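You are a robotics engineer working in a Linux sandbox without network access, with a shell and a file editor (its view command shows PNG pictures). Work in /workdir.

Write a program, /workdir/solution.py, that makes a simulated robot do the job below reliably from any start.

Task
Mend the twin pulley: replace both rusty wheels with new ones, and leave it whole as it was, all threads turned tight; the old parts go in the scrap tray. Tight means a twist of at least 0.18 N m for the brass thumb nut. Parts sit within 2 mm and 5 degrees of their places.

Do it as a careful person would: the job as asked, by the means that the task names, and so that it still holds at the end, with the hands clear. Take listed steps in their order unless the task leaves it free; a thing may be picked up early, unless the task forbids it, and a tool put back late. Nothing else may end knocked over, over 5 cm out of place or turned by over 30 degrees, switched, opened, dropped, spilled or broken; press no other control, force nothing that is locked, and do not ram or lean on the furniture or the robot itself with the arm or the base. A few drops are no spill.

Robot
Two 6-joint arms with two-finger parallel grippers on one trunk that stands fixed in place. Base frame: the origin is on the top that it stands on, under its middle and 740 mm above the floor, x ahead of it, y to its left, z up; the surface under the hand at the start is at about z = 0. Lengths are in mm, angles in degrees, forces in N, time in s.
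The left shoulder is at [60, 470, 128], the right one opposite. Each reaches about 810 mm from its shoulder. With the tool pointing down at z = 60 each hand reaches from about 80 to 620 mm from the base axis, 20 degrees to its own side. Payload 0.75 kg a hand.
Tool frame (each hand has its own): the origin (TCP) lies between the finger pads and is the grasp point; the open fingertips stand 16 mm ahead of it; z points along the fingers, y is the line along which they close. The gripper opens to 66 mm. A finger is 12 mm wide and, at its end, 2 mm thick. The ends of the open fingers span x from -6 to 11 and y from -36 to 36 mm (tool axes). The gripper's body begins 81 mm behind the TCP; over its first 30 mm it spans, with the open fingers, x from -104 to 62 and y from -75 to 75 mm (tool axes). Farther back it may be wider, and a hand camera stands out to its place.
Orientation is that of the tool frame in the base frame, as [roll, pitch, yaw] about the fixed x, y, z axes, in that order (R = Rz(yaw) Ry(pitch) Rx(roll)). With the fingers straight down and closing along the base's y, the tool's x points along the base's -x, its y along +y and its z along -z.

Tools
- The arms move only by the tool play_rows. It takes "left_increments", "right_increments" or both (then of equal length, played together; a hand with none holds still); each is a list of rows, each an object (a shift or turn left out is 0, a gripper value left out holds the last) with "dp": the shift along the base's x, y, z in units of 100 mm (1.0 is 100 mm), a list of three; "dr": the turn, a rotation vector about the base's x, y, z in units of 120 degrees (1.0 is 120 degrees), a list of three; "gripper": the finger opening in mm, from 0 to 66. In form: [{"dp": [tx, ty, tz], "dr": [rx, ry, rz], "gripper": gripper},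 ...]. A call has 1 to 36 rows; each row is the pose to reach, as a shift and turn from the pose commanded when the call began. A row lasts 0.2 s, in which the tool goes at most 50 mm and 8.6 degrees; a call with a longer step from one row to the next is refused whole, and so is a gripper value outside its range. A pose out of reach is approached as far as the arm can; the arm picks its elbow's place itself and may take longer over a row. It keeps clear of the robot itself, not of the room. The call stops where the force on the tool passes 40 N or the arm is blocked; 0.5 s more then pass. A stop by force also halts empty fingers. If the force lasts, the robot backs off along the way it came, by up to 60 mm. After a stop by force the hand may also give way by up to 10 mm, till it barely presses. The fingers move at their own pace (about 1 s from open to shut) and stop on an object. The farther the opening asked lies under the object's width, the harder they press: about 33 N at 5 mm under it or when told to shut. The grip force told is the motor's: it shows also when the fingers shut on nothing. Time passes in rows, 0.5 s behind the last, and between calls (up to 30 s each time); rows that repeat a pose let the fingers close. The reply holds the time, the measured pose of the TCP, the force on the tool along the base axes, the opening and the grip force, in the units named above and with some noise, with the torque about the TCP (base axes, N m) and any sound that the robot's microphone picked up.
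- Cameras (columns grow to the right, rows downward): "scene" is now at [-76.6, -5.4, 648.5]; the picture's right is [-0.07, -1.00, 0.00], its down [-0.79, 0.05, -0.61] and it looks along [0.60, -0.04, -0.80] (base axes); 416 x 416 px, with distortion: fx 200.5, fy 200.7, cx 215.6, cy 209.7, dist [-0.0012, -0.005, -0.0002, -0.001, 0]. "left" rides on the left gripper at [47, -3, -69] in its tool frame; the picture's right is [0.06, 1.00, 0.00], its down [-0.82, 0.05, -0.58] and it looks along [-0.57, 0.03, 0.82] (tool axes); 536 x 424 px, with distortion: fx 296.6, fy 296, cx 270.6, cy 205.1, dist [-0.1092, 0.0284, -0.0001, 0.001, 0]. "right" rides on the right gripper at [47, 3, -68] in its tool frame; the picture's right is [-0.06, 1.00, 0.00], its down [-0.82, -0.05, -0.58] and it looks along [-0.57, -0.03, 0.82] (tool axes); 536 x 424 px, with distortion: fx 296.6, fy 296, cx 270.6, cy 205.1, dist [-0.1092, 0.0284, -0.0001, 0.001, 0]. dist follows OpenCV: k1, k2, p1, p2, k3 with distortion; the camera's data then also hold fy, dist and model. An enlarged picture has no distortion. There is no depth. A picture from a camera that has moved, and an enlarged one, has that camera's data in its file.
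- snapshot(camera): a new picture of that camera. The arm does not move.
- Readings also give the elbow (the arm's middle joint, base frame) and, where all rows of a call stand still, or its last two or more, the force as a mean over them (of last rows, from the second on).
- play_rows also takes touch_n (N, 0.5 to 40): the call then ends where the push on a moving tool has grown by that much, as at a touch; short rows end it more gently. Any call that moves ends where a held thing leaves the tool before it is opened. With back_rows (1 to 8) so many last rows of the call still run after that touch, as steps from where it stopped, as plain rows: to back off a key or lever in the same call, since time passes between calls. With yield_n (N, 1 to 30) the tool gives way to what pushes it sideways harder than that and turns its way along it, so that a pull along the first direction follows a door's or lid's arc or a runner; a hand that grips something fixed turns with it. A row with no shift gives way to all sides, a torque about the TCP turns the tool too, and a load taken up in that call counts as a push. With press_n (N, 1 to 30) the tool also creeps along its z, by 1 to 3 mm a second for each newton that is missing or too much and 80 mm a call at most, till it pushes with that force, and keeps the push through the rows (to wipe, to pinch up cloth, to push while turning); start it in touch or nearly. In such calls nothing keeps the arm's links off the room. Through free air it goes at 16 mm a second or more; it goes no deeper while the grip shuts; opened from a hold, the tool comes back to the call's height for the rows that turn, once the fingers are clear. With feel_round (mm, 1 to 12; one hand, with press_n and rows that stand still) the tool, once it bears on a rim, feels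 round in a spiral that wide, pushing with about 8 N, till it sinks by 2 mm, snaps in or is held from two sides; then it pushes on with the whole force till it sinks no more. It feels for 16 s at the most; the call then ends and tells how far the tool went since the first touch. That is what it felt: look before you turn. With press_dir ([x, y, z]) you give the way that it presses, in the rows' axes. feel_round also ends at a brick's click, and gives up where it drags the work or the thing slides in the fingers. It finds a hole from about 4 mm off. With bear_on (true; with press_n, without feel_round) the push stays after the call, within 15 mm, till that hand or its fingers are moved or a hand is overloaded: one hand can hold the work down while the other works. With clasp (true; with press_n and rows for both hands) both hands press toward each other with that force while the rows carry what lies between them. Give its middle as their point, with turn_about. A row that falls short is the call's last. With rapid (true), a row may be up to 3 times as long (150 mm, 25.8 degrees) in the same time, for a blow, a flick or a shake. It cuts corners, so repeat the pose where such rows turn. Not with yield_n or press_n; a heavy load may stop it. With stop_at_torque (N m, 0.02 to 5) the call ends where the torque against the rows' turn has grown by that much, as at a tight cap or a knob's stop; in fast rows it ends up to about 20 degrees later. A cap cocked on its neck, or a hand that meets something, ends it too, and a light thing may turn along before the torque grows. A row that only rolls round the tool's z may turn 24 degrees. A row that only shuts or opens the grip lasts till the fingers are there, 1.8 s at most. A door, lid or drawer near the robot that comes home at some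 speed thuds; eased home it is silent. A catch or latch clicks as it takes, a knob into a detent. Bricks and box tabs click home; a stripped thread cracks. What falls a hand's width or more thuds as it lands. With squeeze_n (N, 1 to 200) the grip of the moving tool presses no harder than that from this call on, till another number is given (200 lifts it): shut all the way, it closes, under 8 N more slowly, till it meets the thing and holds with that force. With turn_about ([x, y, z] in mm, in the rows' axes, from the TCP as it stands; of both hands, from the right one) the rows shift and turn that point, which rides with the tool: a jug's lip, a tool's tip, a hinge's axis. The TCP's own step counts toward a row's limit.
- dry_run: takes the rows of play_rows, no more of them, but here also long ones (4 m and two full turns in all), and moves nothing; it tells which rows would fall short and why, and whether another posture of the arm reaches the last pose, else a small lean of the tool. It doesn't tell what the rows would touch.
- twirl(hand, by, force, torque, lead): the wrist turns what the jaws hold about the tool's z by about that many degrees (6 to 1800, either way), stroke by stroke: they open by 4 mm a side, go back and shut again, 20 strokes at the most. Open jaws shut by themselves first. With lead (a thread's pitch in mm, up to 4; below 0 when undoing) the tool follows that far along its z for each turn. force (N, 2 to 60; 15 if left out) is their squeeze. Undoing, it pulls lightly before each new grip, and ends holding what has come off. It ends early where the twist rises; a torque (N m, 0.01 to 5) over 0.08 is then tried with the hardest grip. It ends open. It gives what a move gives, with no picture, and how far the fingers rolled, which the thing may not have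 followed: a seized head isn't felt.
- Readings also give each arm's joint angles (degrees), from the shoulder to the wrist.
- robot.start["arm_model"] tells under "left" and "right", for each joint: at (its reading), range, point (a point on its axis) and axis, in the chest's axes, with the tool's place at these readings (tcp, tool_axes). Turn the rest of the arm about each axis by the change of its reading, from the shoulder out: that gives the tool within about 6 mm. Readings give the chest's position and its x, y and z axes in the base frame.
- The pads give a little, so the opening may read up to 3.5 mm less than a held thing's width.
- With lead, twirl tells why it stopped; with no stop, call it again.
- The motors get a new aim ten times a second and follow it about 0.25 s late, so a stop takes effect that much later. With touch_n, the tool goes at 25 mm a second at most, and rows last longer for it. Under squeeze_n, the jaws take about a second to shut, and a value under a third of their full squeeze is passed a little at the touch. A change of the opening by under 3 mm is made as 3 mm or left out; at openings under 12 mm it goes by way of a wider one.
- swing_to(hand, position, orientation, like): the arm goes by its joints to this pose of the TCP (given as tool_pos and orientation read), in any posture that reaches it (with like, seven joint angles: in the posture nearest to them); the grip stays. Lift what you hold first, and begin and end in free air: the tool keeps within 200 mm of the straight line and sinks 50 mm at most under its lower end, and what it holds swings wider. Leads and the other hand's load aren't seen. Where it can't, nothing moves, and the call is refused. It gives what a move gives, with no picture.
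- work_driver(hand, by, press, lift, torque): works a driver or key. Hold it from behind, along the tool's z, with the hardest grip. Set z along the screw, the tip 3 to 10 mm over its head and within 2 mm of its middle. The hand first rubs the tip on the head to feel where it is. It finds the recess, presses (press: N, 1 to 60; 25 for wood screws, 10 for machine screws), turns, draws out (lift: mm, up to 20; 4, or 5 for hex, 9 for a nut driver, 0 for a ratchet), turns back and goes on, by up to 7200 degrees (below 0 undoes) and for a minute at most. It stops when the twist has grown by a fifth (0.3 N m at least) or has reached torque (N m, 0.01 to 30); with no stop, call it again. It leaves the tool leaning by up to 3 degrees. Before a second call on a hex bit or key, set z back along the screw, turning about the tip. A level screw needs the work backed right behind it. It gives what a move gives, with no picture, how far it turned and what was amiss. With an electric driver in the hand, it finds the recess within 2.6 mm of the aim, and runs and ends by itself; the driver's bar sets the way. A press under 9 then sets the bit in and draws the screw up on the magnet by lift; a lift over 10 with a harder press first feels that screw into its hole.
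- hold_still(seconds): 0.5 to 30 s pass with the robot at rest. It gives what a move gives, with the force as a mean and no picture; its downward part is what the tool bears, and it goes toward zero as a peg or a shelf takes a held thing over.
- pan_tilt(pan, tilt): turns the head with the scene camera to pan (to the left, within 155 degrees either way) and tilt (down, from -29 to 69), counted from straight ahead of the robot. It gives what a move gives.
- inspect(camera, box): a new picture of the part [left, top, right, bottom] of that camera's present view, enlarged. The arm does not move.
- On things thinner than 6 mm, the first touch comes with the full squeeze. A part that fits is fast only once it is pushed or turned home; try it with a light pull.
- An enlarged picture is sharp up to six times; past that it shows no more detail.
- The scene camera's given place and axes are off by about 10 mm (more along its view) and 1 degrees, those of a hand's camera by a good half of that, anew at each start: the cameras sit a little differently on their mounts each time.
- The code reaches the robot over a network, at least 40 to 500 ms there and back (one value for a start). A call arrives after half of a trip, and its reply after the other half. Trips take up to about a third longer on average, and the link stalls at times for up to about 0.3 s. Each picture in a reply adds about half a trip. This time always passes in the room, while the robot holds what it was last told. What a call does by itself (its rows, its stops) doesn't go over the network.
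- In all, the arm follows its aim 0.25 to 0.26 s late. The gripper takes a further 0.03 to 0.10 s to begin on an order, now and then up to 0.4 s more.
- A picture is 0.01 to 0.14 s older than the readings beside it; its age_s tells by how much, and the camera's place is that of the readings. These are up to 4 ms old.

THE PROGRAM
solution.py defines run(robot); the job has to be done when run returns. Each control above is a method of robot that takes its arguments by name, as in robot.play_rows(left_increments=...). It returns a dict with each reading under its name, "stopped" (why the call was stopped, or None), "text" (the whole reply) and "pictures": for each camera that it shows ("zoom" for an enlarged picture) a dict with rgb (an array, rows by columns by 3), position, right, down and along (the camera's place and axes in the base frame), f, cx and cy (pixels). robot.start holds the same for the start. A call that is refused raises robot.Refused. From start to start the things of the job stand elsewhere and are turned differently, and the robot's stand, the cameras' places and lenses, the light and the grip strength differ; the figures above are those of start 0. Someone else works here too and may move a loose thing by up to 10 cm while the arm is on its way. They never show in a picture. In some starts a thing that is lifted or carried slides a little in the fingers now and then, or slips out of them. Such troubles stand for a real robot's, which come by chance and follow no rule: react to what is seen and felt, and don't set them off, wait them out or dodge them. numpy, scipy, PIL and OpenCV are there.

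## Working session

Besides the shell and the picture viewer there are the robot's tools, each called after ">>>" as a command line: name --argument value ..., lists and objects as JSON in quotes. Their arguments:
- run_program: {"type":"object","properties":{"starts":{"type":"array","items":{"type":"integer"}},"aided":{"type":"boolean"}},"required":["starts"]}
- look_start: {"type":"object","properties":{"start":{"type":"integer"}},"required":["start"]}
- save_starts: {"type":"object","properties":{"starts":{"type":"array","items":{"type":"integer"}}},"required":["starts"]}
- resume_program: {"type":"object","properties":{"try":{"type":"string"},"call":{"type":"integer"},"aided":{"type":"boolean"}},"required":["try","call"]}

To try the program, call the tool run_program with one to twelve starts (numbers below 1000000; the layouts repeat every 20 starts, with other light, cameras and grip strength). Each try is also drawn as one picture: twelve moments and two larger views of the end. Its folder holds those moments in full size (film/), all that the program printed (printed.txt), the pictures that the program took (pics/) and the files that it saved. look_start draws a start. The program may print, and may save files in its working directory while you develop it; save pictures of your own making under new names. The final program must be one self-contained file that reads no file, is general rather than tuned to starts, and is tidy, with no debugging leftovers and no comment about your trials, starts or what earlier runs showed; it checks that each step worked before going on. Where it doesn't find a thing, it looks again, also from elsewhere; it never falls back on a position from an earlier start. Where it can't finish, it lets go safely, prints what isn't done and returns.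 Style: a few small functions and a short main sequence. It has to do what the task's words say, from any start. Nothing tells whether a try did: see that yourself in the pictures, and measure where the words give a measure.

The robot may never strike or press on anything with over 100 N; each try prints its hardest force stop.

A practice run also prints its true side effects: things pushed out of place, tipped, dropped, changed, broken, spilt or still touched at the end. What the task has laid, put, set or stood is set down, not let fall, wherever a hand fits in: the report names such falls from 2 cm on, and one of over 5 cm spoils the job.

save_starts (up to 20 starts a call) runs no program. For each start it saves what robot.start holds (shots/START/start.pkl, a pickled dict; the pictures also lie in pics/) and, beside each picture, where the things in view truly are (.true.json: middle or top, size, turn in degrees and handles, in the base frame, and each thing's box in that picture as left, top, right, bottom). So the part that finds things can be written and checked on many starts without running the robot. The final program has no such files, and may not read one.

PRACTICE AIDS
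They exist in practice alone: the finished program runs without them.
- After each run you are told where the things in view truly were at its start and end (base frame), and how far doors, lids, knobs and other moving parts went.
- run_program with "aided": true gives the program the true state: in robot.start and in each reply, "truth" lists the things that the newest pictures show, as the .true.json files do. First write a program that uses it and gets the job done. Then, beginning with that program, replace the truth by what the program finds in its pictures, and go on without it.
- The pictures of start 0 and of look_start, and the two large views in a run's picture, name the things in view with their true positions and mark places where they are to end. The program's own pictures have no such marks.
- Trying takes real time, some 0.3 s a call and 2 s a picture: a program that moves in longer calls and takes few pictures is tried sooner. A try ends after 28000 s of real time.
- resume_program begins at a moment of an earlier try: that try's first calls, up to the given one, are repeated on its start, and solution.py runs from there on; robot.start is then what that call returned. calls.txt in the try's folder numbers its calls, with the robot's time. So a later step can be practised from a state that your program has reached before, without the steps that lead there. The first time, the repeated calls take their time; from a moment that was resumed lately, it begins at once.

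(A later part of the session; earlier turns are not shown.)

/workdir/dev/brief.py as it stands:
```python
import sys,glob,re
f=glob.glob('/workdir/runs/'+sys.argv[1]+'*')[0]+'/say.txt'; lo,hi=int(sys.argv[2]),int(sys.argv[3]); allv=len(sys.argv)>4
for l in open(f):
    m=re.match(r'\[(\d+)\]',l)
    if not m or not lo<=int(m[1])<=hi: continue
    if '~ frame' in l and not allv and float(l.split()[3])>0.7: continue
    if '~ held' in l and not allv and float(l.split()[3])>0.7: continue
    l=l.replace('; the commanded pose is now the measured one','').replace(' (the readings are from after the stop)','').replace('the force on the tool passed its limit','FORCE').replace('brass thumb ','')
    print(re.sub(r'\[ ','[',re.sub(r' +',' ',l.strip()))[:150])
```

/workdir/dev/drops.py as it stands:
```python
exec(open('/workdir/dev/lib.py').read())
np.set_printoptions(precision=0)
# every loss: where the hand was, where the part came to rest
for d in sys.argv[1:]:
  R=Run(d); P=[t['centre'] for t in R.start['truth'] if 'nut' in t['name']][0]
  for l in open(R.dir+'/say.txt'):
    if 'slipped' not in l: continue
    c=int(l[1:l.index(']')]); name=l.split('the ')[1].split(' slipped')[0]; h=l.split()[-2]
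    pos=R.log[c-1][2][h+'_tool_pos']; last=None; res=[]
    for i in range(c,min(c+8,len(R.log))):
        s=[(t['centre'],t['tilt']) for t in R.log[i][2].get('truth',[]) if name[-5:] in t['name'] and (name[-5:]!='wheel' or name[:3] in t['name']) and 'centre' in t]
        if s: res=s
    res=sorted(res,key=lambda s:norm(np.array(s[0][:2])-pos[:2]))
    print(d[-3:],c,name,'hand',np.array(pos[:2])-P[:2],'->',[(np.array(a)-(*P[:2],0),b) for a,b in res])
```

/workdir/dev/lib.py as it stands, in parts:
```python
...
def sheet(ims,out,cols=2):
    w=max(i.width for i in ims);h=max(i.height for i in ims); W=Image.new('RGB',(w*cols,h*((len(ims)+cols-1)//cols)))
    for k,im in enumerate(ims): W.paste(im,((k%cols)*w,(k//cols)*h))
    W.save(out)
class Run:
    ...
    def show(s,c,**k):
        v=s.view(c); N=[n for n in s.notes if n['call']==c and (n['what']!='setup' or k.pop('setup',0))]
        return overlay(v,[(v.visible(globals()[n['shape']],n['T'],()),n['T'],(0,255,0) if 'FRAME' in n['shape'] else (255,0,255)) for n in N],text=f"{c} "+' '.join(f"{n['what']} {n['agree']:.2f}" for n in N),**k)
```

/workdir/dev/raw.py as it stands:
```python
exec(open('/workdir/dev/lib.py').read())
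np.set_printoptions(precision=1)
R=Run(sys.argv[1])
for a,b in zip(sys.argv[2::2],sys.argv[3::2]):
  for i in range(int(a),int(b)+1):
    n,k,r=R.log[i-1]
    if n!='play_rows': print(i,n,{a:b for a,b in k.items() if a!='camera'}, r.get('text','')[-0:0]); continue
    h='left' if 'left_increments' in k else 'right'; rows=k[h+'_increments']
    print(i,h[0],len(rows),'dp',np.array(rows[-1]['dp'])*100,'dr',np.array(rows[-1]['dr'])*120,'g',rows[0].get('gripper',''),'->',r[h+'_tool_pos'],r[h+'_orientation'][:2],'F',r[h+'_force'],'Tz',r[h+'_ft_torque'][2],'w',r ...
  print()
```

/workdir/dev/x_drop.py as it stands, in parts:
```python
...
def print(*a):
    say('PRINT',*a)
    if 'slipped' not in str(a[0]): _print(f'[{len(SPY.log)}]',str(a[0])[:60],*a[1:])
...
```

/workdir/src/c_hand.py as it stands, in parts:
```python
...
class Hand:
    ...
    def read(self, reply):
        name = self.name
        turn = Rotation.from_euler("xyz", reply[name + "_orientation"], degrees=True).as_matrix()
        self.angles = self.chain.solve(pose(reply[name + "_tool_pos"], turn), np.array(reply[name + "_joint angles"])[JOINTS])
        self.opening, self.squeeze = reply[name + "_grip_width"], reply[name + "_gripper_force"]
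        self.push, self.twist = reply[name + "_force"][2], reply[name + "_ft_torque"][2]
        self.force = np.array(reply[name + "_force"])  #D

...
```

```bash
cd /workdir && for s in 140 141 142 143 144 145 146 147 148 149 152 154; do echo "== $s"; grep -E 'PRINT|DROPPED' runs/020_start$s/say.txt | cut -c1-110 | head -40; done; python3 dev/drops.py 020_start140 020_start141 020_start142 020_start143 020_start144 020_start145 020_start146 020_start147 020_start148 020_start149 020_start152 020_start154
```

```text
== 140
[149] stopped DROPPED on purpose []
[150] PRINT the cover plate slipped in the right hand
[188] PRINT the cover plate is nowhere to be seen
[226] PRINT the cover plate is nowhere to be seen
[226] PRINT GAVE UP set_aside ['cover plate', 'cover plate']
[241] stopped DROPPED on purpose []
[242] PRINT the steel collar slipped in the right hand
[258] stopped DROPPED on purpose []
[259] PRINT the steel collar slipped in the right hand
[345] stopped DROPPED on purpose []
[346] PRINT the rusty wheel slipped in the left hand
[390] stopped DROPPED on purpose []
[391] PRINT the rusty wheel slipped in the left hand
[416] PRINT the rusty wheel is nowhere to be seen
[442] PRINT the rusty wheel is nowhere to be seen
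[442] PRINT GAVE UP scrap ['rusty wheel', 'rusty wheel']
[572] PRINT the brass thumb nut is no longer under the hand
[755] PRINT the brass thumb nut is tightened with 0.42 N m
== 141
[189] stopped DROPPED on purpose []
[190] PRINT the steel collar slipped in the left hand
[224] PRINT the steel collar is nowhere to be seen
[253] PRINT the steel collar is nowhere to be seen
[253] PRINT GAVE UP set_aside ['steel collar', 'steel collar']
[263] stopped DROPPED on purpose []
[264] PRINT the rusty wheel slipped in the left hand
[283] stopped DROPPED on purpose []
[284] PRINT the rusty wheel slipped in the left hand
[358] stopped DROPPED on purpose []
[359] PRINT the new wheel slipped in the right hand
[374] stopped DROPPED on purpose []
[375] PRINT the new wheel slipped in the right hand
[425] stopped DROPPED on purpose []
[426] PRINT the new wheel slipped in the right hand
[458] PRINT the new wheel is no longer under the hand
[505] stopped DROPPED on purpose []
[506] PRINT the steel collar slipped in the right hand
[525] stopped DROPPED on purpose []
[526] PRINT the steel collar slipped in the right hand
[552] PRINT the steel collar is nowhere to be seen
[552] PRINT GAVE UP put_on ['steel collar', 'steel collar']
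[599] stopped DROPPED on purpose []
[600] PRINT the brass thumb nut slipped in the left hand
[781] PRINT the brass thumb nut is tightened with 0.39 N m
== 142
[125] stopped DROPPED on purpose []
[126] PRINT the brass thumb nut slipped in the right hand
[205] stopped DROPPED on purpose []
[206] PRINT the steel collar slipped in the left hand
[222] stopped DROPPED on purpose []
[223] PRINT the steel collar slipped in the left hand
[235] PRINT the left arm was stopped in row 2 (left hand): the force on the tool passed its limit at 44 N (the
[244] PRINT the left arm was stopped in row 2 (left hand): the force on the tool passed its limit at 42 N (the
[254] PRINT the left arm was stopped in row 2 (left hand): the force on the tool passed its limit at 48 N (the
[263] PRINT the left arm was stopped in row 2 (left hand): the force on the tool passed its limit at 41 N (the
[273] PRINT the left arm was stopped in row 2 (left hand): the force on the tool passed its limit at 41 N (the
[273] PRINT GAVE UP set_aside ['steel collar', 'steel collar']
[333] stopped DROPPED on purpose []
[334] PRINT the rusty wheel slipped in the left hand
[349] stopped DROPPED on purpose []
[350] PRINT the rusty wheel slipped in the left hand
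[672] PRINT the brass thumb nut is tightened with 0.33 N m
== 143
[189] stopped DROPPED on purpose []
[190] PRINT the steel collar slipped in the right hand
[200] PRINT the right arm was stopped in row 4 (right hand): the force on the tool passed its limit at 55 N (t
[207] PRINT the right arm was stopped in row 4 (right hand): the force on the tool passed its limit at 55 N (t
[214] PRINT the right arm was stopped in row 4 (right hand): the force on the tool passed its limit at 52 N (t
[221] PRINT the right arm was stopped in row 4 (right hand): the force on the tool passed its limit at 51 N (t
[228] PRINT the right arm was stopped in row 4 (right hand): the force on the tool passed its limit at 53 N (t
[235] PRINT the right arm was stopped in row 4 (right hand): the force on the tool passed its limit at 55 N (t
[235] PRINT GAVE UP set_aside ['steel collar', 'steel collar']
[263] PRINT the rusty wheel is no longer under the hand
[281] stopped DROPPED on purpose []
[282] PRINT the rusty wheel slipped in the left hand
[299] stopped DROPPED on purpose []
[300] PRINT the rusty wheel slipped in the left hand
[365] stopped DROPPED on purpose []
[366] PRINT the new wheel slipped in the right hand
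[449] stopped DROPPED on purpose []
[450] PRINT the steel collar slipped in the right hand
[539] stopped DROPPED on purpose []
[540] PRINT the cover plate slipped in the right hand
[562] stopped DROPPED on purpose []
[563] PRINT the cover plate slipped in the right hand
[801] PRINT the brass thumb nut is tightened with 0.33 N m
== 144
[152] stopped DROPPED on purpose []
[153] PRINT the cover plate slipped in the right hand
[192] stopped DROPPED on purpose []
[193] PRINT the steel collar slipped in the right hand
[250] stopped DROPPED on purpose []
[251] PRINT the steel collar slipped in the left hand
[291] PRINT the steel collar is nowhere to be seen
[363] PRINT the steel collar is nowhere to be seen
[363] PRINT GAVE UP set_aside ['steel collar', 'steel collar']
[403] stopped DROPPED on purpose []
[404] PRINT the rusty wheel slipped in the left hand
[424] stopped DROPPED on purpose []
[425] PRINT the rusty wheel slipped in the left hand
[453] PRINT the rusty wheel is nowhere to be seen
[479] PRINT the rusty wheel is nowhere to be seen
[479] PRINT GAVE UP scrap ['rusty wheel', 'rusty wheel']
[642] stopped DROPPED on purpose []
[643] PRINT the brass thumb nut slipped in the right hand
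[662] stopped DROPPED on purpose []
[663] PRINT the brass thumb nut slipped in the right hand
[1019] PRINT the brass thumb nut is tightened with 0.51 N m
== 145
[138] stopped DROPPED on purpose []
[139] PRINT the brass thumb nut slipped in the left hand
[157] stopped DROPPED on purpose []
[158] PRINT the brass thumb nut slipped in the left hand
[281] stopped DROPPED on purpose []
[282] PRINT the rusty wheel slipped in the left hand
[309] PRINT the rusty wheel is nowhere to be seen
[348] stopped DROPPED on purpose []
[349] PRINT the rusty wheel slipped in the left hand
[363] stopped DROPPED on purpose []
[364] PRINT the rusty wheel slipped in the left hand
[382] stopped DROPPED on purpose []
[383] PRINT the new wheel slipped in the right hand
[399] stopped DROPPED on purpose []
[400] PRINT the new wheel slipped in the right hand
[549] stopped DROPPED on purpose []
[550] PRINT the cover plate slipped in the left hand
[749] PRINT the brass thumb nut is tightened with 0.44 N m
== 146
[127] stopped DROPPED on purpose []
[128] PRINT the brass thumb nut slipped in the left hand
[169] stopped DROPPED on purpose []
[170] PRINT the cover plate slipped in the left hand
[198] stopped DROPPED on purpose []
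[199] PRINT the cover plate slipped in the left hand
[372] stopped DROPPED on purpose []
[373] PRINT the new wheel slipped in the left hand
[526] stopped DROPPED on purpose []
[527] PRINT the brass thumb nut slipped in the left hand
[811] PRINT the brass thumb nut is tightened with 0.36 N m
== 147
[147] stopped DROPPED on purpose []
[148] PRINT the cover plate slipped in the left hand
[209] stopped DROPPED on purpose []
[210] PRINT the steel collar slipped in the left hand
[270] stopped DROPPED on purpose []
[271] PRINT the rusty wheel slipped in the left hand
[353] stopped DROPPED on purpose []
[354] PRINT the new wheel slipped in the right hand
[374] stopped DROPPED on purpose []
[375] PRINT the new wheel slipped in the left hand
[455] stopped DROPPED on purpose []
[456] PRINT the steel collar slipped in the left hand
[503] stopped DROPPED on purpose []
[504] PRINT the cover plate slipped in the left hand
[559] stopped DROPPED on purpose []
[560] PRINT the brass thumb nut slipped in the left hand
[731] PRINT the brass thumb nut is tightened with 0.33 N m
== 148
[122] stopped DROPPED on purpose []
[123] PRINT the brass thumb nut slipped in the right hand
[151] stopped DROPPED on purpose []
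[152] PRINT the brass thumb nut slipped in the left hand
[219] stopped DROPPED on purpose []
[220] PRINT the steel collar slipped in the right hand
[259] stopped DROPPED on purpose []
[260] PRINT the steel collar slipped in the right hand
[298] stopped DROPPED on purpose []
[299] PRINT the rusty wheel slipped in the right hand
[346] stopped DROPPED on purpose []
[347] PRINT the rusty wheel slipped in the left hand
[365] stopped DROPPED on purpose []
[366] PRINT the rusty wheel slipped in the right hand
[382] stopped DROPPED on purpose []
[383] PRINT the rusty wheel slipped in the left hand
[458] stopped DROPPED on purpose []
[459] PRINT the new wheel slipped in the right hand
[475] stopped DROPPED on purpose []
[476] PRINT the new wheel slipped in the right hand
[522] stopped DROPPED on purpose []
[523] PRINT the new wheel slipped in the right hand
[934] PRINT the brass thumb nut is tightened with 0.32 N m
== 149
[196] stopped DROPPED on purpose []
[197] PRINT the steel collar slipped in the left hand
[226] PRINT the steel collar is nowhere to be seen
[255] PRINT the steel collar is nowhere to be seen
[255] PRINT GAVE UP set_aside ['steel collar', 'steel collar']
[294] stopped DROPPED on purpose []
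[295] PRINT the rusty wheel slipped in the left hand
[401] stopped DROPPED on purpose []
[402] PRINT the steel collar slipped in the right hand
[436] stopped DROPPED on purpose []
[437] PRINT the steel collar slipped in the right hand
[723] PRINT the brass thumb nut is tightened with 0.33 N m
== 152
[145] stopped DROPPED on purpose []
[146] PRINT the cover plate slipped in the left hand
[209] stopped DROPPED on purpose []
[210] PRINT the steel collar slipped in the left hand
[279] stopped DROPPED on purpose []
[280] PRINT the rusty wheel slipped in the left hand
[300] stopped DROPPED on purpose []
[301] PRINT the rusty wheel slipped in the left hand
[319] stopped DROPPED on purpose []
[320] PRINT the rusty wheel slipped in the left hand
[346] PRINT the rusty wheel is nowhere to be seen
[372] PRINT the rusty wheel is nowhere to be seen
[372] PRINT GAVE UP scrap ['rusty wheel', 'rusty wheel']
[387] stopped DROPPED on purpose []
[388] PRINT the new wheel slipped in the right hand
[440] stopped DROPPED on purpose []
[441] PRINT the new wheel slipped in the right hand
[574] stopped DROPPED on purpose []
[575] PRINT the cover plate slipped in the left hand
[625] stopped DROPPED on purpose []
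[626] PRINT the brass thumb nut slipped in the left hand
[807] PRINT the brass thumb nut is tightened with 0.35 N m
== 154
[130] stopped DROPPED on purpose []
[131] PRINT the brass thumb nut slipped in the right hand
[242] stopped DROPPED on purpose []
[243] PRINT the rusty wheel slipped in the right hand
[266] stopped DROPPED on purpose []
[267] PRINT the rusty wheel slipped in the left hand
[287] stopped DROPPED on purpose []
[288] PRINT the rusty wheel slipped in the left hand
[289] PRINT the left arm was stopped in row 9 (left hand): the force on the tool passed its limit at 46 N (the
[290] PRINT the left arm was stopped in row 8 (left hand): the force on the tool passed its limit at 43 N (the
[291] PRINT the left arm was stopped in row 8 (left hand): the force on the tool passed its limit at 42 N (the
[292] PRINT the left arm was stopped in row 8 (left hand): the force on the tool passed its limit at 42 N (the
[293] PRINT the left arm was stopped in row 9 (left hand): the force on the tool passed its limit at 42 N (the
[294] PRINT the left arm was stopped in row 9 (left hand): the force on the tool passed its limit at 42 N (the
[294] PRINT GAVE UP scrap ['rusty wheel', 'rusty wheel']
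[295] PRINT the left arm was unable to get there
[297] PRINT the left arm was stopped in row 5 (left hand): the force on the tool passed its limit at 40 N (the
[299] PRINT the left arm was stopped in row 5 (left hand): the force on the tool passed its limit at 40 N (the
[301] PRINT the left arm was stopped in row 5 (left hand): the force on the tool passed its limit at 40 N (the
[303] PRINT the left arm was stopped in row 5 (left hand): the force on the tool passed its limit at 40 N (the
[305] PRINT the left arm was stopped in row 5 (left hand): the force on the tool passed its limit at 40 N (the
[307] PRINT the left arm was stopped in row 5 (left hand): the force on the tool passed its limit at 40 N (the
[307] PRINT GAVE UP put_on ['new wheel']
[309] PRINT the left arm was stopped in row 5 (left hand): the force on the tool passed its limit at 40 N (the
[311] PRINT the left arm was stopped in row 5 (left hand): the force on the tool passed its limit at 40 N (the
[313] PRINT the left arm was stopped in row 5 (left hand): the force on the tool passed its limit at 40 N (the
[315] PRINT the left arm was stopped in row 5 (left hand): the force on the tool passed its limit at 40 N (the
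[317] PRINT the left arm was stopped in row 5 (left hand): the force on the tool passed its limit at 40 N (the
[319] PRINT the left arm was stopped in row 5 (left hand): the force on the tool passed its limit at 40 N (the
[321] PRINT the left arm was stopped in row 5 (left hand): the force on the tool passed its limit at 40 N (the
[321] PRINT GAVE UP put_on ['new wheel']
[323] PRINT the rusty wheel slipped in the left hand
[338] stopped DROPPED on purpose []
[339] PRINT the steel collar slipped in the right hand
[358] stopped DROPPED on purpose []
[359] PRINT the steel collar slipped in the right hand
[408] stopped DROPPED on purpose []
[409] PRINT the steel collar slipped in the left hand
[427] stopped DROPPED on purpose []
[428] PRINT the steel collar slipped in the left hand
140 150 cover plate hand [  25. -171.] -> [(array([   6., -102.,   45.]), 89)]
140 242 steel collar hand [ -78. -136.] -> [(array([ -70., -126.,    4.]), 0), (array([ 0., 40., 44.]), 0)]
140 259 steel collar hand [ -66. -123.] -> [(array([ -74., -118.,    4.]), 0), (array([ 0., 40., 44.]), 0)]
140 346 rusty wheel hand [-97. 114.] -> [(array([-113.,   76.,    6.]), 0), (array([ 0., 40., 34.]), 0)]
140 391 rusty wheel hand [ -9. 329.] -> [(array([ -4., 277.,  22.]), 0), (array([ -6., 273.,  10.]), 0)]
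141 190 steel collar hand [94. 69.] -> [(array([171.,  51.,  11.]), 90), (array([  85., -141.,    4.]), 0)]
141 264 rusty wheel hand [  1. -42.] -> [(array([  0., -40.,  34.]), 0), (array([ 0., 40., 34.]), 0)]
141 284 rusty wheel hand [  6. 122.] -> [(array([ 0., 40., 34.]), 0), (array([-124.,   76.,    6.]), 0)]
141 359 new wheel hand [  15. -266.] -> [(array([  16., -310.,    6.]), 0), (array([ -69., -236.,    6.]), 0)]
141 375 new wheel hand [  18. -308.] -> [(array([  14., -311.,    6.]), 0), (array([ -69., -236.,    6.]), 0)]
141 426 new wheel hand [ -65. -228.] -> [(array([ -66., -234.,    6.]), 0), (array([  0., -40.,  34.]), 0)]
141 506 steel collar hand [  87. -137.] -> [(array([  84., -142.,    4.]), 0), (array([171.,  51.,  11.]), 90)]
141 526 steel collar hand [  2. -34.] -> [(array([172.,  -2.,  11.]), 90), (array([171.,  51.,  11.]), 90)]
141 600 brass thumb nut hand [-92. 126.] -> [(array([-91., 128.,   7.]), 0)]
142 126 brass thumb nut hand [ 99. -76.] -> [(array([ 72., -52.,   7.]), 0)]
142 206 steel collar hand [-3. 74.] -> [(array([ 0., 40., 44.]), 0), (array([  93., -136.,    4.]), 0)]
142 223 steel collar hand [ -2. 159.] -> [(array([  7., 137.,  11.]), 90), (array([  93., -136.,    4.]), 0)]
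142 334 rusty wheel hand [-3. 29.] -> [(array([ 0., 40., 34.]), 0), (array([ -6., 260.,  10.]), 0)]
142 350 rusty wheel hand [ -9. 266.] -> [(array([ -6., 260.,  10.]), 0), (array([  0., 199.,   6.]), 0)]
143 190 steel collar hand [-55. -52.] -> [(array([-20.,   7.,  30.]), 0)]
143 282 rusty wheel hand [-159.  206.] -> [(array([-157.,  209.,    6.]), 0), (array([ 0., 40., 34.]), 0)]
143 300 rusty wheel hand [-153.  204.] -> [(array([-151.,  204.,    6.]), 0), (array([ 0., 40., 34.]), 0)]
143 366 new wheel hand [  28. -193.] -> [(array([  22., -194.,    6.]), 0), (array([-103.,  -25.,    6.]), 0)]
143 450 steel collar hand [ -55. -167.] -> [(array([ -58., -160.,    4.]), 0), (array([-20.,   7.,  30.]), 0)]
143 540 cover plate hand [-52. -51.] -> [(array([-119.,  -55.,    4.]), 0)]
143 563 cover plate hand [-28. -35.] -> [(array([-86., -13.,   4.]), 180)]
144 153 cover plate hand [ -0. -22.] -> [(array([ 0.,  0., 53.]), 0)]
144 193 steel collar hand [-52. -98.] -> [(array([-25., -91.,  29.]), 146), (array([ 0., 40., 44.]), 0)]
144 251 steel collar hand [ 0. 25.] -> [(array([21., 21., 50.]), 108), (array([ -31., -435.,    4.]), 180)]
144 404 rusty wheel hand [ -8. 276.] -> [(array([-10., 333.,  10.]), 0), (array([ 0., 40., 34.]), 0)]
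144 425 rusty wheel hand [ -8. 280.] -> [(array([-10., 333.,  10.]), 0), (array([-17., 349.,  22.]), 0)]
144 643 brass thumb nut hand [-4. -1.] -> [(array([-79., -23.,   7.]), 180)]
144 663 brass thumb nut hand [-162. -110.] -> [(array([-127.,  -70.,    7.]), 180)]
145 139 brass thumb nut hand [-68.  67.] -> [(array([-55.,  32.,   7.]), 180)]
145 158 brass thumb nut hand [-61.  22.] -> [(array([-94.,  30.,   7.]), 0)]
145 282 rusty wheel hand [ -4. -50.] -> [(array([  0., -40.,  34.]), 0), (array([ 0., 40., 34.]), 0)]
145 349 rusty wheel hand [-11. 331.] -> [(array([ -9., 299.,  10.]), 0), (array([ 0., 40., 34.]), 0)]
145 364 rusty wheel hand [-10. 372.] -> [(array([ -7., 362.,  10.]), 0), (array([ -9., 299.,  10.]), 0)]
145 383 new wheel hand [  10. -177.] -> [(array([   9., -248.,    6.]), 0), (array([-101.,  -52.,    6.]), 0)]
145 400 new wheel hand [  14. -164.] -> [(array([   7., -224.,    6.]), 0), (array([-101.,  -52.,    6.]), 0)]
145 550 cover plate hand [-6. 20.] -> [(array([-78.,  19.,   4.]), 180)]
146 128 brass thumb nut hand [-99.  57.] -> [(array([-75.,  51.,   7.]), 0)]
146 170 cover plate hand [-65.  87.] -> [(array([-75.,  40.,   4.]), 180)]
146 199 cover plate hand [-159.  192.] -> [(array([-137.,  143.,    4.]), 180)]
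146 373 new wheel hand [-5. 28.] -> [(array([  0., -40.,  34.]), 0), (array([-135.,   19.,    6.]), 180)]
146 527 brass thumb nut hand [-144.   46.] -> [(array([-147.,   27.,    7.]), 180)]
147 148 cover plate hand [-210.  187.] -> [(array([-184.,  149.,    4.]), 0)]
147 210 steel collar hand [-0. 28.] -> [(array([ 0., 40., 44.]), 0), (array([-114., -156.,    4.]), 0)]
147 271 rusty wheel hand [-12. 164.] -> [(array([-18., 200.,   6.]), 180), (array([ -8., 272.,  10.]), 0)]
147 354 new wheel hand [-103.    8.] -> [(array([-90., -39.,   6.]), 0), (array([  0., -40.,  34.]), 0)]
147 375 new wheel hand [-33.  -2.] -> [(array([  0., -40.,  34.]), 0), (array([-82., -33.,   6.]), 0)]
147 456 steel collar hand [  2. 158.] -> [(array([ -2., 166.,   4.]), 0), (array([  0., -40.,  44.]), 0)]
147 504 cover plate hand [-217.  176.] -> [(array([-212.,  157.,    4.]), 0)]
147 560 brass thumb nut hand [-98. 112.] -> [(array([-101.,  120.,    7.]), 0)]
148 123 brass thumb nut hand [34.  2.] -> [(array([ 72., 102.,  15.]), 90)]
148 152 brass thumb nut hand [131. 237.] -> [(array([100., 202.,  15.]), 90)]
148 220 steel collar hand [ -0. -36.] -> [(array([  0., -40.,  44.]), 0), (array([ 0., 40., 44.]), 0)]
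148 260 steel collar hand [  26. -144.] -> [(array([ 21., -91.,  60.]), 0), (array([94., -5.,  4.]), 0)]
148 299 rusty wheel hand [-35.  32.] -> [(array([ 0., 40., 34.]), 0), (array([-77., -10.,  14.]), 19)]
148 347 rusty wheel hand [ -2. 276.] -> [(array([  1., 339.,  10.]), 0), (array([ 0., 40., 34.]), 0)]
148 366 rusty wheel hand [-89. 160.] -> [(array([-60., 119.,  17.]), 27), (array([  1., 339.,  10.]), 0)]
148 383 rusty wheel hand [-59. 113.] -> [(array([-64., 117.,  16.]), 25), (array([  1., 339.,  10.]), 0)]
148 459 new wheel hand [ -15. -143.] -> [(array([ -26., -198.,    6.]), 0), (array([-114.,    1.,    6.]), 0)]
148 476 new wheel hand [ -24. -194.] -> [(array([ -24., -198.,    6.]), 0), (array([-114.,    1.,    6.]), 0)]
148 523 new wheel hand [-113.    5.] -> [(array([-114.,    0.,    6.]), 0), (array([  0., -40.,  34.]), 0)]
149 197 steel collar hand [  4. 132.] -> [(array([ 7., 95., 29.]), 34), (array([-101., -177.,    4.]), 0)]
149 295 rusty wheel hand [ -3. 313.] -> [(array([ -4., 365.,  10.]), 0), (array([ 0., 40., 34.]), 0)]
149 402 steel collar hand [ -60. -123.] -> [(array([ -93., -158.,    4.]), 0), (array([ 7., 95., 29.]), 34)]
149 437 steel collar hand [ -90. -155.] -> [(array([ -94., -159.,    4.]), 0), (array([ 7., 95., 29.]), 34)]
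152 146 cover plate hand [-167.  142.] -> [(array([-136.,   84.,    4.]), 0)]
152 210 steel collar hand [  5. 169.] -> [(array([ -7., 134.,   4.]), 180), (array([   9., -169.,    4.]), 0)]
152 280 rusty wheel hand [-92.  17.] -> [(array([-105.,   -2.,    6.]), 0), (array([ 0., 40., 34.]), 0)]
152 301 rusty wheel hand [  0. 276.] -> [(array([ -6., 332.,  10.]), 0), (array([ 0., 40., 34.]), 0)]
152 320 rusty wheel hand [ -0. 288.] -> [(array([ -8., 326.,  22.]), 0), (array([ -6., 332.,  10.]), 0)]
152 388 new wheel hand [ -34. -114.] -> [(array([ -56., -166.,    6.]), 0), (array([-239., -132.,    6.]), 0)]
152 441 new wheel hand [-177.  -76.] -> [(array([-214., -118.,    6.]), 0), (array([  0., -40.,  34.]), 0)]
152 575 cover plate hand [-155.  125.] -> [(array([-205.,  128.,    4.]), 0)]
152 626 brass thumb nut hand [-88. 112.] -> [(array([-95., 113.,   7.]), 0)]
154 131 brass thumb nut hand [  92. -106.] -> [(array([ 71., -90.,   7.]), 0)]
154 243 rusty wheel hand [-49.  -2.] -> [(array([-86., -37.,   6.]), 0), (array([ 0., 40., 34.]), 0)]
154 267 rusty wheel hand [ -6. 315.] -> [(array([  9., 297.,  10.]), 180), (array([ 0., 40., 34.]), 0)]
154 288 rusty wheel hand [ 1. 46.] -> [(array([ 0., 40., 34.]), 0), (array([  9., 297.,  10.]), 180)]
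154 323 rusty wheel hand [ 5. 44.] -> [(array([ 0., 40., 34.]), 0), (array([  9., 297.,  10.]), 180)]
154 339 steel collar hand [   1. -160.] -> [(array([  -2., -172.,    4.]), 0)]
154 359 steel collar hand [   2. -160.] -> [(array([  -1., -171.,    4.]), 0)]
154 409 steel collar hand [  6. 175.] -> [(array([  6., 173.,   4.]), 0), (array([  0., -40.,  32.]), 0)]
154 428 steel collar hand [ 10. 168.] -> [(array([ 10., 166.,   4.]), 0), (array([  0., -40.,  32.]), 0)]
154 476 cover plate hand [-77. -80.] -> [(array([-118., -102.,    4.]), 0)]
154 497 cover plate hand [-22. -36.] -> [(array([-69., -55.,   4.]), 0)]
154 527 cover plate hand [ -7. -22.] -> [(array([-64., -78.,   4.]), 0)]
154 582 brass thumb nut hand [  99. -108.] -> [(array([  93., -120.,    7.]), 0)]
```

```bash
cd /workdir && python3 dev/brief.py 020_start154 278 296 all; python3 dev/raw.py 020_start154 286 287 288 289 | cut -c1-400
```

```text
[279] ~ frame 0.90 [0.1 -0. 0.1] [-0.2 0.1 0. ]
[279] line [0.1 2.4] 8.20 0.39
[281] ~ frame 0.93 [-0. 0.2 0.3] [-0. 0. 0.]
[281] line [-0.9 1.1] 8.86 0.17
[286] take rusty wheel 49.20 [3.5 -0.1 21.3] [0.4 -0.3 1.4]
[287] stopped DROPPED on purpose []
[288] PRINT the rusty wheel slipped in the left hand
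[289] stopped stopped in row 9 (left hand): FORCE at 46 N []
[289] PRINT the left arm was stopped in row 9 (left hand): FORCE at 46 N
[290] stopped stopped in row 8 (left hand): FORCE at 43 N []
[290] PRINT the left arm was stopped in row 8 (left hand): FORCE at 43 N
[291] stopped stopped in row 8 (left hand): FORCE at 42 N []
[291] PRINT the left arm was stopped in row 8 (left hand): FORCE at 42 N
[292] stopped stopped in row 8 (left hand): FORCE at 42 N []
[292] PRINT the left arm was stopped in row 8 (left hand): FORCE at 42 N
[293] stopped stopped in row 9 (left hand): FORCE at 42 N []
[293] PRINT the left arm was stopped in row 9 (left hand): FORCE at 42 N
[294] stopped stopped in row 9 (left hand): FORCE at 42 N []
[294] PRINT the left arm was stopped in row 9 (left hand): FORCE at 42 N
[294] PRINT GAVE UP scrap ['rusty wheel', 'rusty wheel']
[295] PRINT the left arm was unable to get there
286 l 1 dp [0. 0. 0.] dr [0. 0. 0.] g 0.0 -> [291.1, 15.3, 52.2] [-174.4, 1.0] F [0.4, -0.3, 1.4] Tz 0.0 w 49.2 
287 l 6 dp [ 1.1 -2.5 31.9] dr [-1.7 -0.9 -0.3] g  -> [290.8, 16.0, 70.5] [-174.4, 1.0] F [0.8, -1.4, -0.2] Tz -0.05 w 7.8 

288 l 5 dp [0. 0. 0.] dr [0. 0. 0.] g  -> [290.8, 16.0, 70.5] [-174.4, 1.1] F [1.4, -1.8, -0.5] Tz -0.03 w 7.8 
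289 l 9 dp [ 0.6 -1.9 54.5] dr [-1.3 -0.6 -0.8] g  -> [290.8, 15.3, 71.1] [-173.1, -1.6] F [-0.1, 1.7, 2.7] Tz 0.02 w 7.8 stopped in row 9 (left hand): the force 
```

```bash
cd /workdir && python3 dev/brief.py 020_start142 222 250 all; echo; python3 dev/brief.py 020_start143 188 210 all; cat dev/lib.py; cat dev/raw.py
```

```text
[222] SOUND heard: thud
[222] stopped DROPPED on purpose []
[223] PRINT the steel collar slipped in the left hand
[225] ~ spot steel collar 0.84 [-5.3 6. 10.4] [-61.1 74.2 61.1]
[225] seen [241.7 101.6 10.4] 90.06 [([247.0, 107.0, 11.0], 90), ([333.0, -166.0, 4.0], 0)]
[227] ~ spot steel collar 1.00 [1.3 -1.5 1.2] [-6.4 0.3 -0. ]
[227] seen [243.3 100.6 9.1] 90.35 [([247.0, 107.0, 11.0], 90), ([333.0, -166.0, 4.0], 0)]
[229] ~ spot steel collar 1.00 [1.5 -0.1 0.3] [0.9 0.5 0. ]
[229] seen [243.6 100.7 7.6] 90.88 [([247.0, 107.0, 11.0], 90), ([333.0, -166.0, 4.0], 0)]
[232] ~ spot steel collar 0.86 [-1.5 0.6 1.6] [-2.2 -0.6 -0. ]
[232] seen [244.8 101.9 9.1] 90.27 [([247.0, 107.0, 11.0], 90), ([333.0, -166.0, 4.0], 0)]
[233] line [2.2 -2.4] 14.25 1.11
[234] line [1.8 -2.2] 13.99 0.75
[235] stopped stopped in row 2 (left hand): FORCE at 44 N []
[235] PRINT the left arm was stopped in row 2 (left hand): FORCE at 44 N
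[238] ~ spot steel collar 1.00 [1.4 -0.3 -1.6] [1. 0.5 0. ]
[238] seen [243.5 100.9 7.7] 90.78 [([247.0, 107.0, 11.0], 90), ([333.0, -166.0, 4.0], 0)]
[241] ~ spot steel collar 0.89 [-1.5 0.4 1.4] [-2.4 -0.5 -0. ]
[241] seen [244.6 101.9 9.1] 90.28 [([247.0, 107.0, 11.0], 90), ([333.0, -166.0, 4.0], 0)]
[242] line [1.7 -1.5] 17.51 0.69
[243] line [1.2 -1.3] 17.38 0.50
[244] stopped stopped in row 2 (left hand): FORCE at 42 N []
[244] PRINT the left arm was stopped in row 2 (left hand): FORCE at 42 N
[247] ~ spot steel collar 1.00 [1.2 -0.6 -1.5] [3.6 0.7 0. ]
[247] seen [243.5 100.6 7.9] 90.97 [([247.0, 107.0, 11.0], 90), ([333.0, -166.0, 4.0], 0)]
[250] ~ spot steel collar 0.77 [-1.6 0.5 1.3] [-2.4 -0.6 -0. ]
[250] seen [244.5 101.6 9.5] 90.41 [([247.0, 107.0, 11.0], 90), ([333.0, -166.0, 4.0], 0)]

[189] stopped DROPPED on purpose []
[190] PRINT the steel collar slipped in the right hand
[192] ~ spot steel collar 0.94 [26.6 -9. 24.4] [-0.2 -0.9 0. ]
[192] seen [222.4 -65.9 24.4] 0.97 [([220.0, -73.0, 30.0], 0), ([183.0, -249.0, 4.0], 0)]
[194] ~ spot steel collar 0.74 [-0.2 -3.1 2.3] [0.8 1.9 -0. ]
[194] seen [225.4 -66.6 26.7] 2.07 [([220.0, -73.0, 30.0], 0)]
[196] ~ spot steel collar 0.77 [-0. 0.5 0.6] [0.3 2.6 -0. ]
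[196] seen [225. -66.4 27.3] 2.65 [([220.0, -73.0, 30.0], 0)]
[199] ~ spot steel collar 0.84 [-0.5 0.3 0.3] [1.1 4.4 0. ]
[199] seen [224.7 -66.7 27.6] 4.53 [([220.0, -73.0, 30.0], 0)]
[200] stopped stopped in row 4 (right hand): FORCE at 55 N []
[200] PRINT the right arm was stopped in row 4 (right hand): FORCE at 55 N
[203] ~ spot steel collar 0.84 [-0.1 -0.1 -0.1] [2.6 2.2 -0. ]
[203] seen [224.9 -66.5 27.5] 3.45 [([220.0, -73.0, 30.0], 0)]
[206] ~ spot steel collar 0.83 [-0.4 -0.2 -0.1] [0.5 4.2 0. ]
[206] seen [225.2 -66.7 27.4] 4.26 [([220.0, -73.0, 30.0], 0)]
[207] stopped stopped in row 4 (right hand): FORCE at 55 N []
[207] PRINT the right arm was stopped in row 4 (right hand): FORCE at 55 N
[210] ~ spot steel collar 0.72 [-0.5 0.1 0.3] [1.1 3.2 0. ]
[210] seen [225.1 -66.9 27.6] 3.36 [([220.0, -73.0, 30.0], 0)]
import json,pickle,sys,glob,os
from PIL import Image, ImageDraw
for _f in sorted(glob.glob('/workdir/src/[a-z]_*.py')): exec(open(_f).read())
def say(*a): pass
def trace(*a): pass
np.set_printoptions(precision=2,suppress=True,linewidth=200)
def load(path):
    d=json.load(open(path[:-4]+'.json')); d['rgb']=np.array(Image.open(path).convert('RGB')); return d
def overlay(v,items,scale=2,gamma=0.6,box=None,text=''):
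    im=Image.fromarray((255*(v.rgb/255)**gamma).astype(np.uint8)); im=im.resize((int(im.width*scale),int(im.height*scale)),Image.BICUBIC); d=ImageDraw.Draw(im); r=1 if scale>=2 else .6
    for pts,T,c in items:
        for u,w in v.project(apply(T,pts[:,:3])):
            u,w=(u+.5)*scale-.5,(w+.5)*scale-.5; d.ellipse([u-r,w-r,u+r,w+r],fill=c)
    if box is not None: im=im.crop([b*scale for b in box])
    ImageDraw.Draw(im).text((3,3),text,fill=(255,255,0)); return im
def sheet(ims,out,cols=2):
    w=max(i.width for i in ims);h=max(i.height for i in ims); W=Image.new('RGB',(w*cols,h*((len(ims)+cols-1)//cols)))
    for k,im in enumerate(ims): W.paste(im,((k%cols)*w,(k//cols)*h))
    W.save(out)
class Run:
    def __init__(s,d):
        s.dir=glob.glob('/workdir/runs/'+d+'*')[0]; s.__dict__.update(pickle.load(open(s.dir+'/log.pkl','rb')))
        files=sorted([f for f in glob.glob(s.dir+'/pics/*.png') if not os.path.basename(f).startswith('000_')],key=lambda f:int(os.path.basename(f).split('_')[0]))
        s.pics=dict(zip([i+1 for i,(n,k,r) in enumerate(s.log) if n in('snapshot','inspect')],files))
    def view(s,c): return View(load(s.pics[c]))
    def show(s,c,**k):
        v=s.view(c); N=[n for n in s.notes if n['call']==c and (n['what']!='setup' or k.pop('setup',0))]
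        return overlay(v,[(v.visible(globals()[n['shape']],n['T'],()),n['T'],(0,255,0) if 'FRAME' in n['shape'] else (255,0,255)) for n in N],text=f"{c} "+' '.join(f"{n['what']} {n['agree']:.2f}" for n in N),**k)
exec(open('/workdir/dev/lib.py').read())
np.set_printoptions(precision=1)
R=Run(sys.argv[1])
for a,b in zip(sys.argv[2::2],sys.argv[3::2]):
  for i in range(int(a),int(b)+1):
    n,k,r=R.log[i-1]
    if n!='play_rows': print(i,n,{a:b for a,b in k.items() if a!='camera'}, r.get('text','')[-0:0]); continue
    h='left' if 'left_increments' in k else 'right'; rows=k[h+'_increments']
    print(i,h[0],len(rows),'dp',np.array(rows[-1]['dp'])*100,'dr',np.array(rows[-1]['dr'])*120,'g',rows[0].get('gripper',''),'->',r[h+'_tool_pos'],r[h+'_orientation'][:2],'F',r[h+'_force'],'Tz',r[h+'_ft_torque'][2],'w',r[h+'_grip_width'],(r['stopped'] or '')[:40])
  print()
```

```bash
cd /workdir && python3 dev/brief.py 020_start149 196 228; cat dev/t5.py; python3 - <<'E'
exec(open('/workdir/dev/lib.py').read())
R=Run('020_start149'); print([c for c in R.pics if 196<c<228])
R=Run('020_start140'); print([c for c in R.pics if 149<c<190]); print([c for c in R.pics if 390<c<420])
R=Run('020_start141'); print([c for c in R.pics if 189<c<226])
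R=Run('020_start145'); print([c for c in R.pics if 281<c<325])
E
```

```text
[196] stopped DROPPED on purpose []
[197] PRINT the steel collar slipped in the left hand
[199] ~ spot steel collar lost nothing
[211] ~ spot steel collar lost nothing
[221] ~ spot steel collar lost nothing
[223] ~ spot steel collar lost nothing
[226] ~ spot steel collar lost nothing
[226] PRINT the steel collar is nowhere to be seen
[228] ~ spot steel collar lost nothing
exec(open('/workdir/dev/lib.py').read())
from multiprocessing import Pool
np.set_printoptions(precision=0)
SH={'brass thumb nut':NUT,'cover plate':COVER,'steel collar':COLLAR,'rusty wheel':WHEEL,'new wheel':WHEEL}
class SPY: log=[]; true=staticmethod(lambda n:None)
NOTES=[]; GOT=[]
def trace(what,view,shape,T,agree,new,old): GOT.append(agree)
class Rb: pass
def bench_of(R):
    rb=Rb(); rb.start=dict(R.start,pictures={c:load(glob.glob(R.dir+f'/pics/000_{c}.png')[0]) for c in('left','right','scene')}); return Bench(rb)
def cases(runs,state=('lost',),maxcall=900,names=SH):
    for d in runs:
        R=Run(d); P=np.array([t['centre'] for t in R.start['truth'] if 'nut' in t['name']][0]); P[2]=0; last=[]; B=bench_of(R)
        for n in R.notes:
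            if n['what']=='setup' and n['state'] in state and n['call']<maxcall and n['name'] in names:
                key=(n['name'],*np.round(n['guess'][:2,3]/15),round(n['view'][2,3]/15))
                if key in last: continue
                last.append(key)
                v=R.view(n['call']); v.T=n['view']; v.blind=np.unpackbits(n['blind']).reshape(v.blind.shape); pul=v.T@n['T']
                tr=[(apply(pul,np.array(t['centre'])-P),t['tilt']) for t in R.log[n['call']-1][2]['truth'] if n['name'][-9:] in t['name'] and 'centre' in t]
                yield d[:3]+d[-3:],n,v,pul,tr,B
def respot(case,state):
    d,n,v,pul,tr,B=case; part=Part(n['name'],SH[n['name']],red='rusty' in n['name'],place=n['guess'],state=state)
    B.pulley=pul; B.parts=[Part(a,SH[a],place=p,state=s) for a,s,p in n['parts'] if p is not n['guess'] and not np.allclose(p,n['guess'])]+[part]
    h=B.hands[0]; h.look=lambda:v
    if not B.spot(h,part): return part,None
    e,tilt=min([(norm(part.middle-p),t) for p,t in tr]+[(999,0)])
    return part,f"{'OK ' if e<14 else 'FALSE'} e{e:.0f} a{GOT[-1]:.2f} tilt{np.degrees(np.arccos(part.place[2,2].clip(-1,1))):.0f}/{tilt} z{part.middle[2]:.0f}"
def work(case):
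    d,n,v,pul,tr,B=case
    if n['view'][2,3]<175: return
    inview=[(int(norm(v.project(apply(inv(v.T),p))-v.project(apply(inv(v.T),n['guess'][:3,3])))),t) for p,t in tr if v.shows(v.project(apply(inv(v.T),p))) and not any(s=='seated' and norm(q[:3,3]-p)<9 and a==n['name'] for a,s,q in n['parts'])]
    part,r=respot(case,'lost')
    if r or any(i<100 for i,_ in inview): return f"{d} {n['call']} {n['name'][-6:]} {inview} {r}"
if __name__=='__main__':
    C=list(cases(sys.argv[1:])); print(len(C))
    with Pool(2) as p:
        for l in p.map(work,C):
            if l: print(l)
[199, 201, 204, 205, 206, 207, 208, 209, 211, 214, 215, 216, 217, 218, 219, 221, 223, 226]
[152, 154, 156, 159, 160, 161, 162, 163, 164, 166, 169, 172, 173, 174, 175, 176, 177, 179, 182, 184, 186, 188]
[393, 395, 398, 399, 400, 401, 402, 403, 405, 406, 407, 408, 409, 410, 412, 414, 416, 419]
[192, 194, 197, 200, 201, 202, 203, 204, 205, 207, 209, 212, 213, 214, 215, 216, 217, 219, 222, 224]
[285, 287, 290, 291, 292, 293, 294, 295, 297, 298, 299, 300, 301, 302, 304, 307, 309, 312, 314, 317, 318, 319, 320, 321, 322, 324]
```

```bash
cd /workdir && python3 - <<'E'
exec(open('/workdir/dev/lib.py').read())
ims=[]
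for r,c in (('020_start149',199),('020_start149',226),('020_start140',152),('020_start140',393),('020_start141',192),('020_start141',194),('020_start145',285),('020_start142',232),('020_start143',199)):
    R=Run(r); ims.append(R.show(c,scale=1))
sheet(ims,'/workdir/dev/m.png',3)
E
```

```text
(no output)
```

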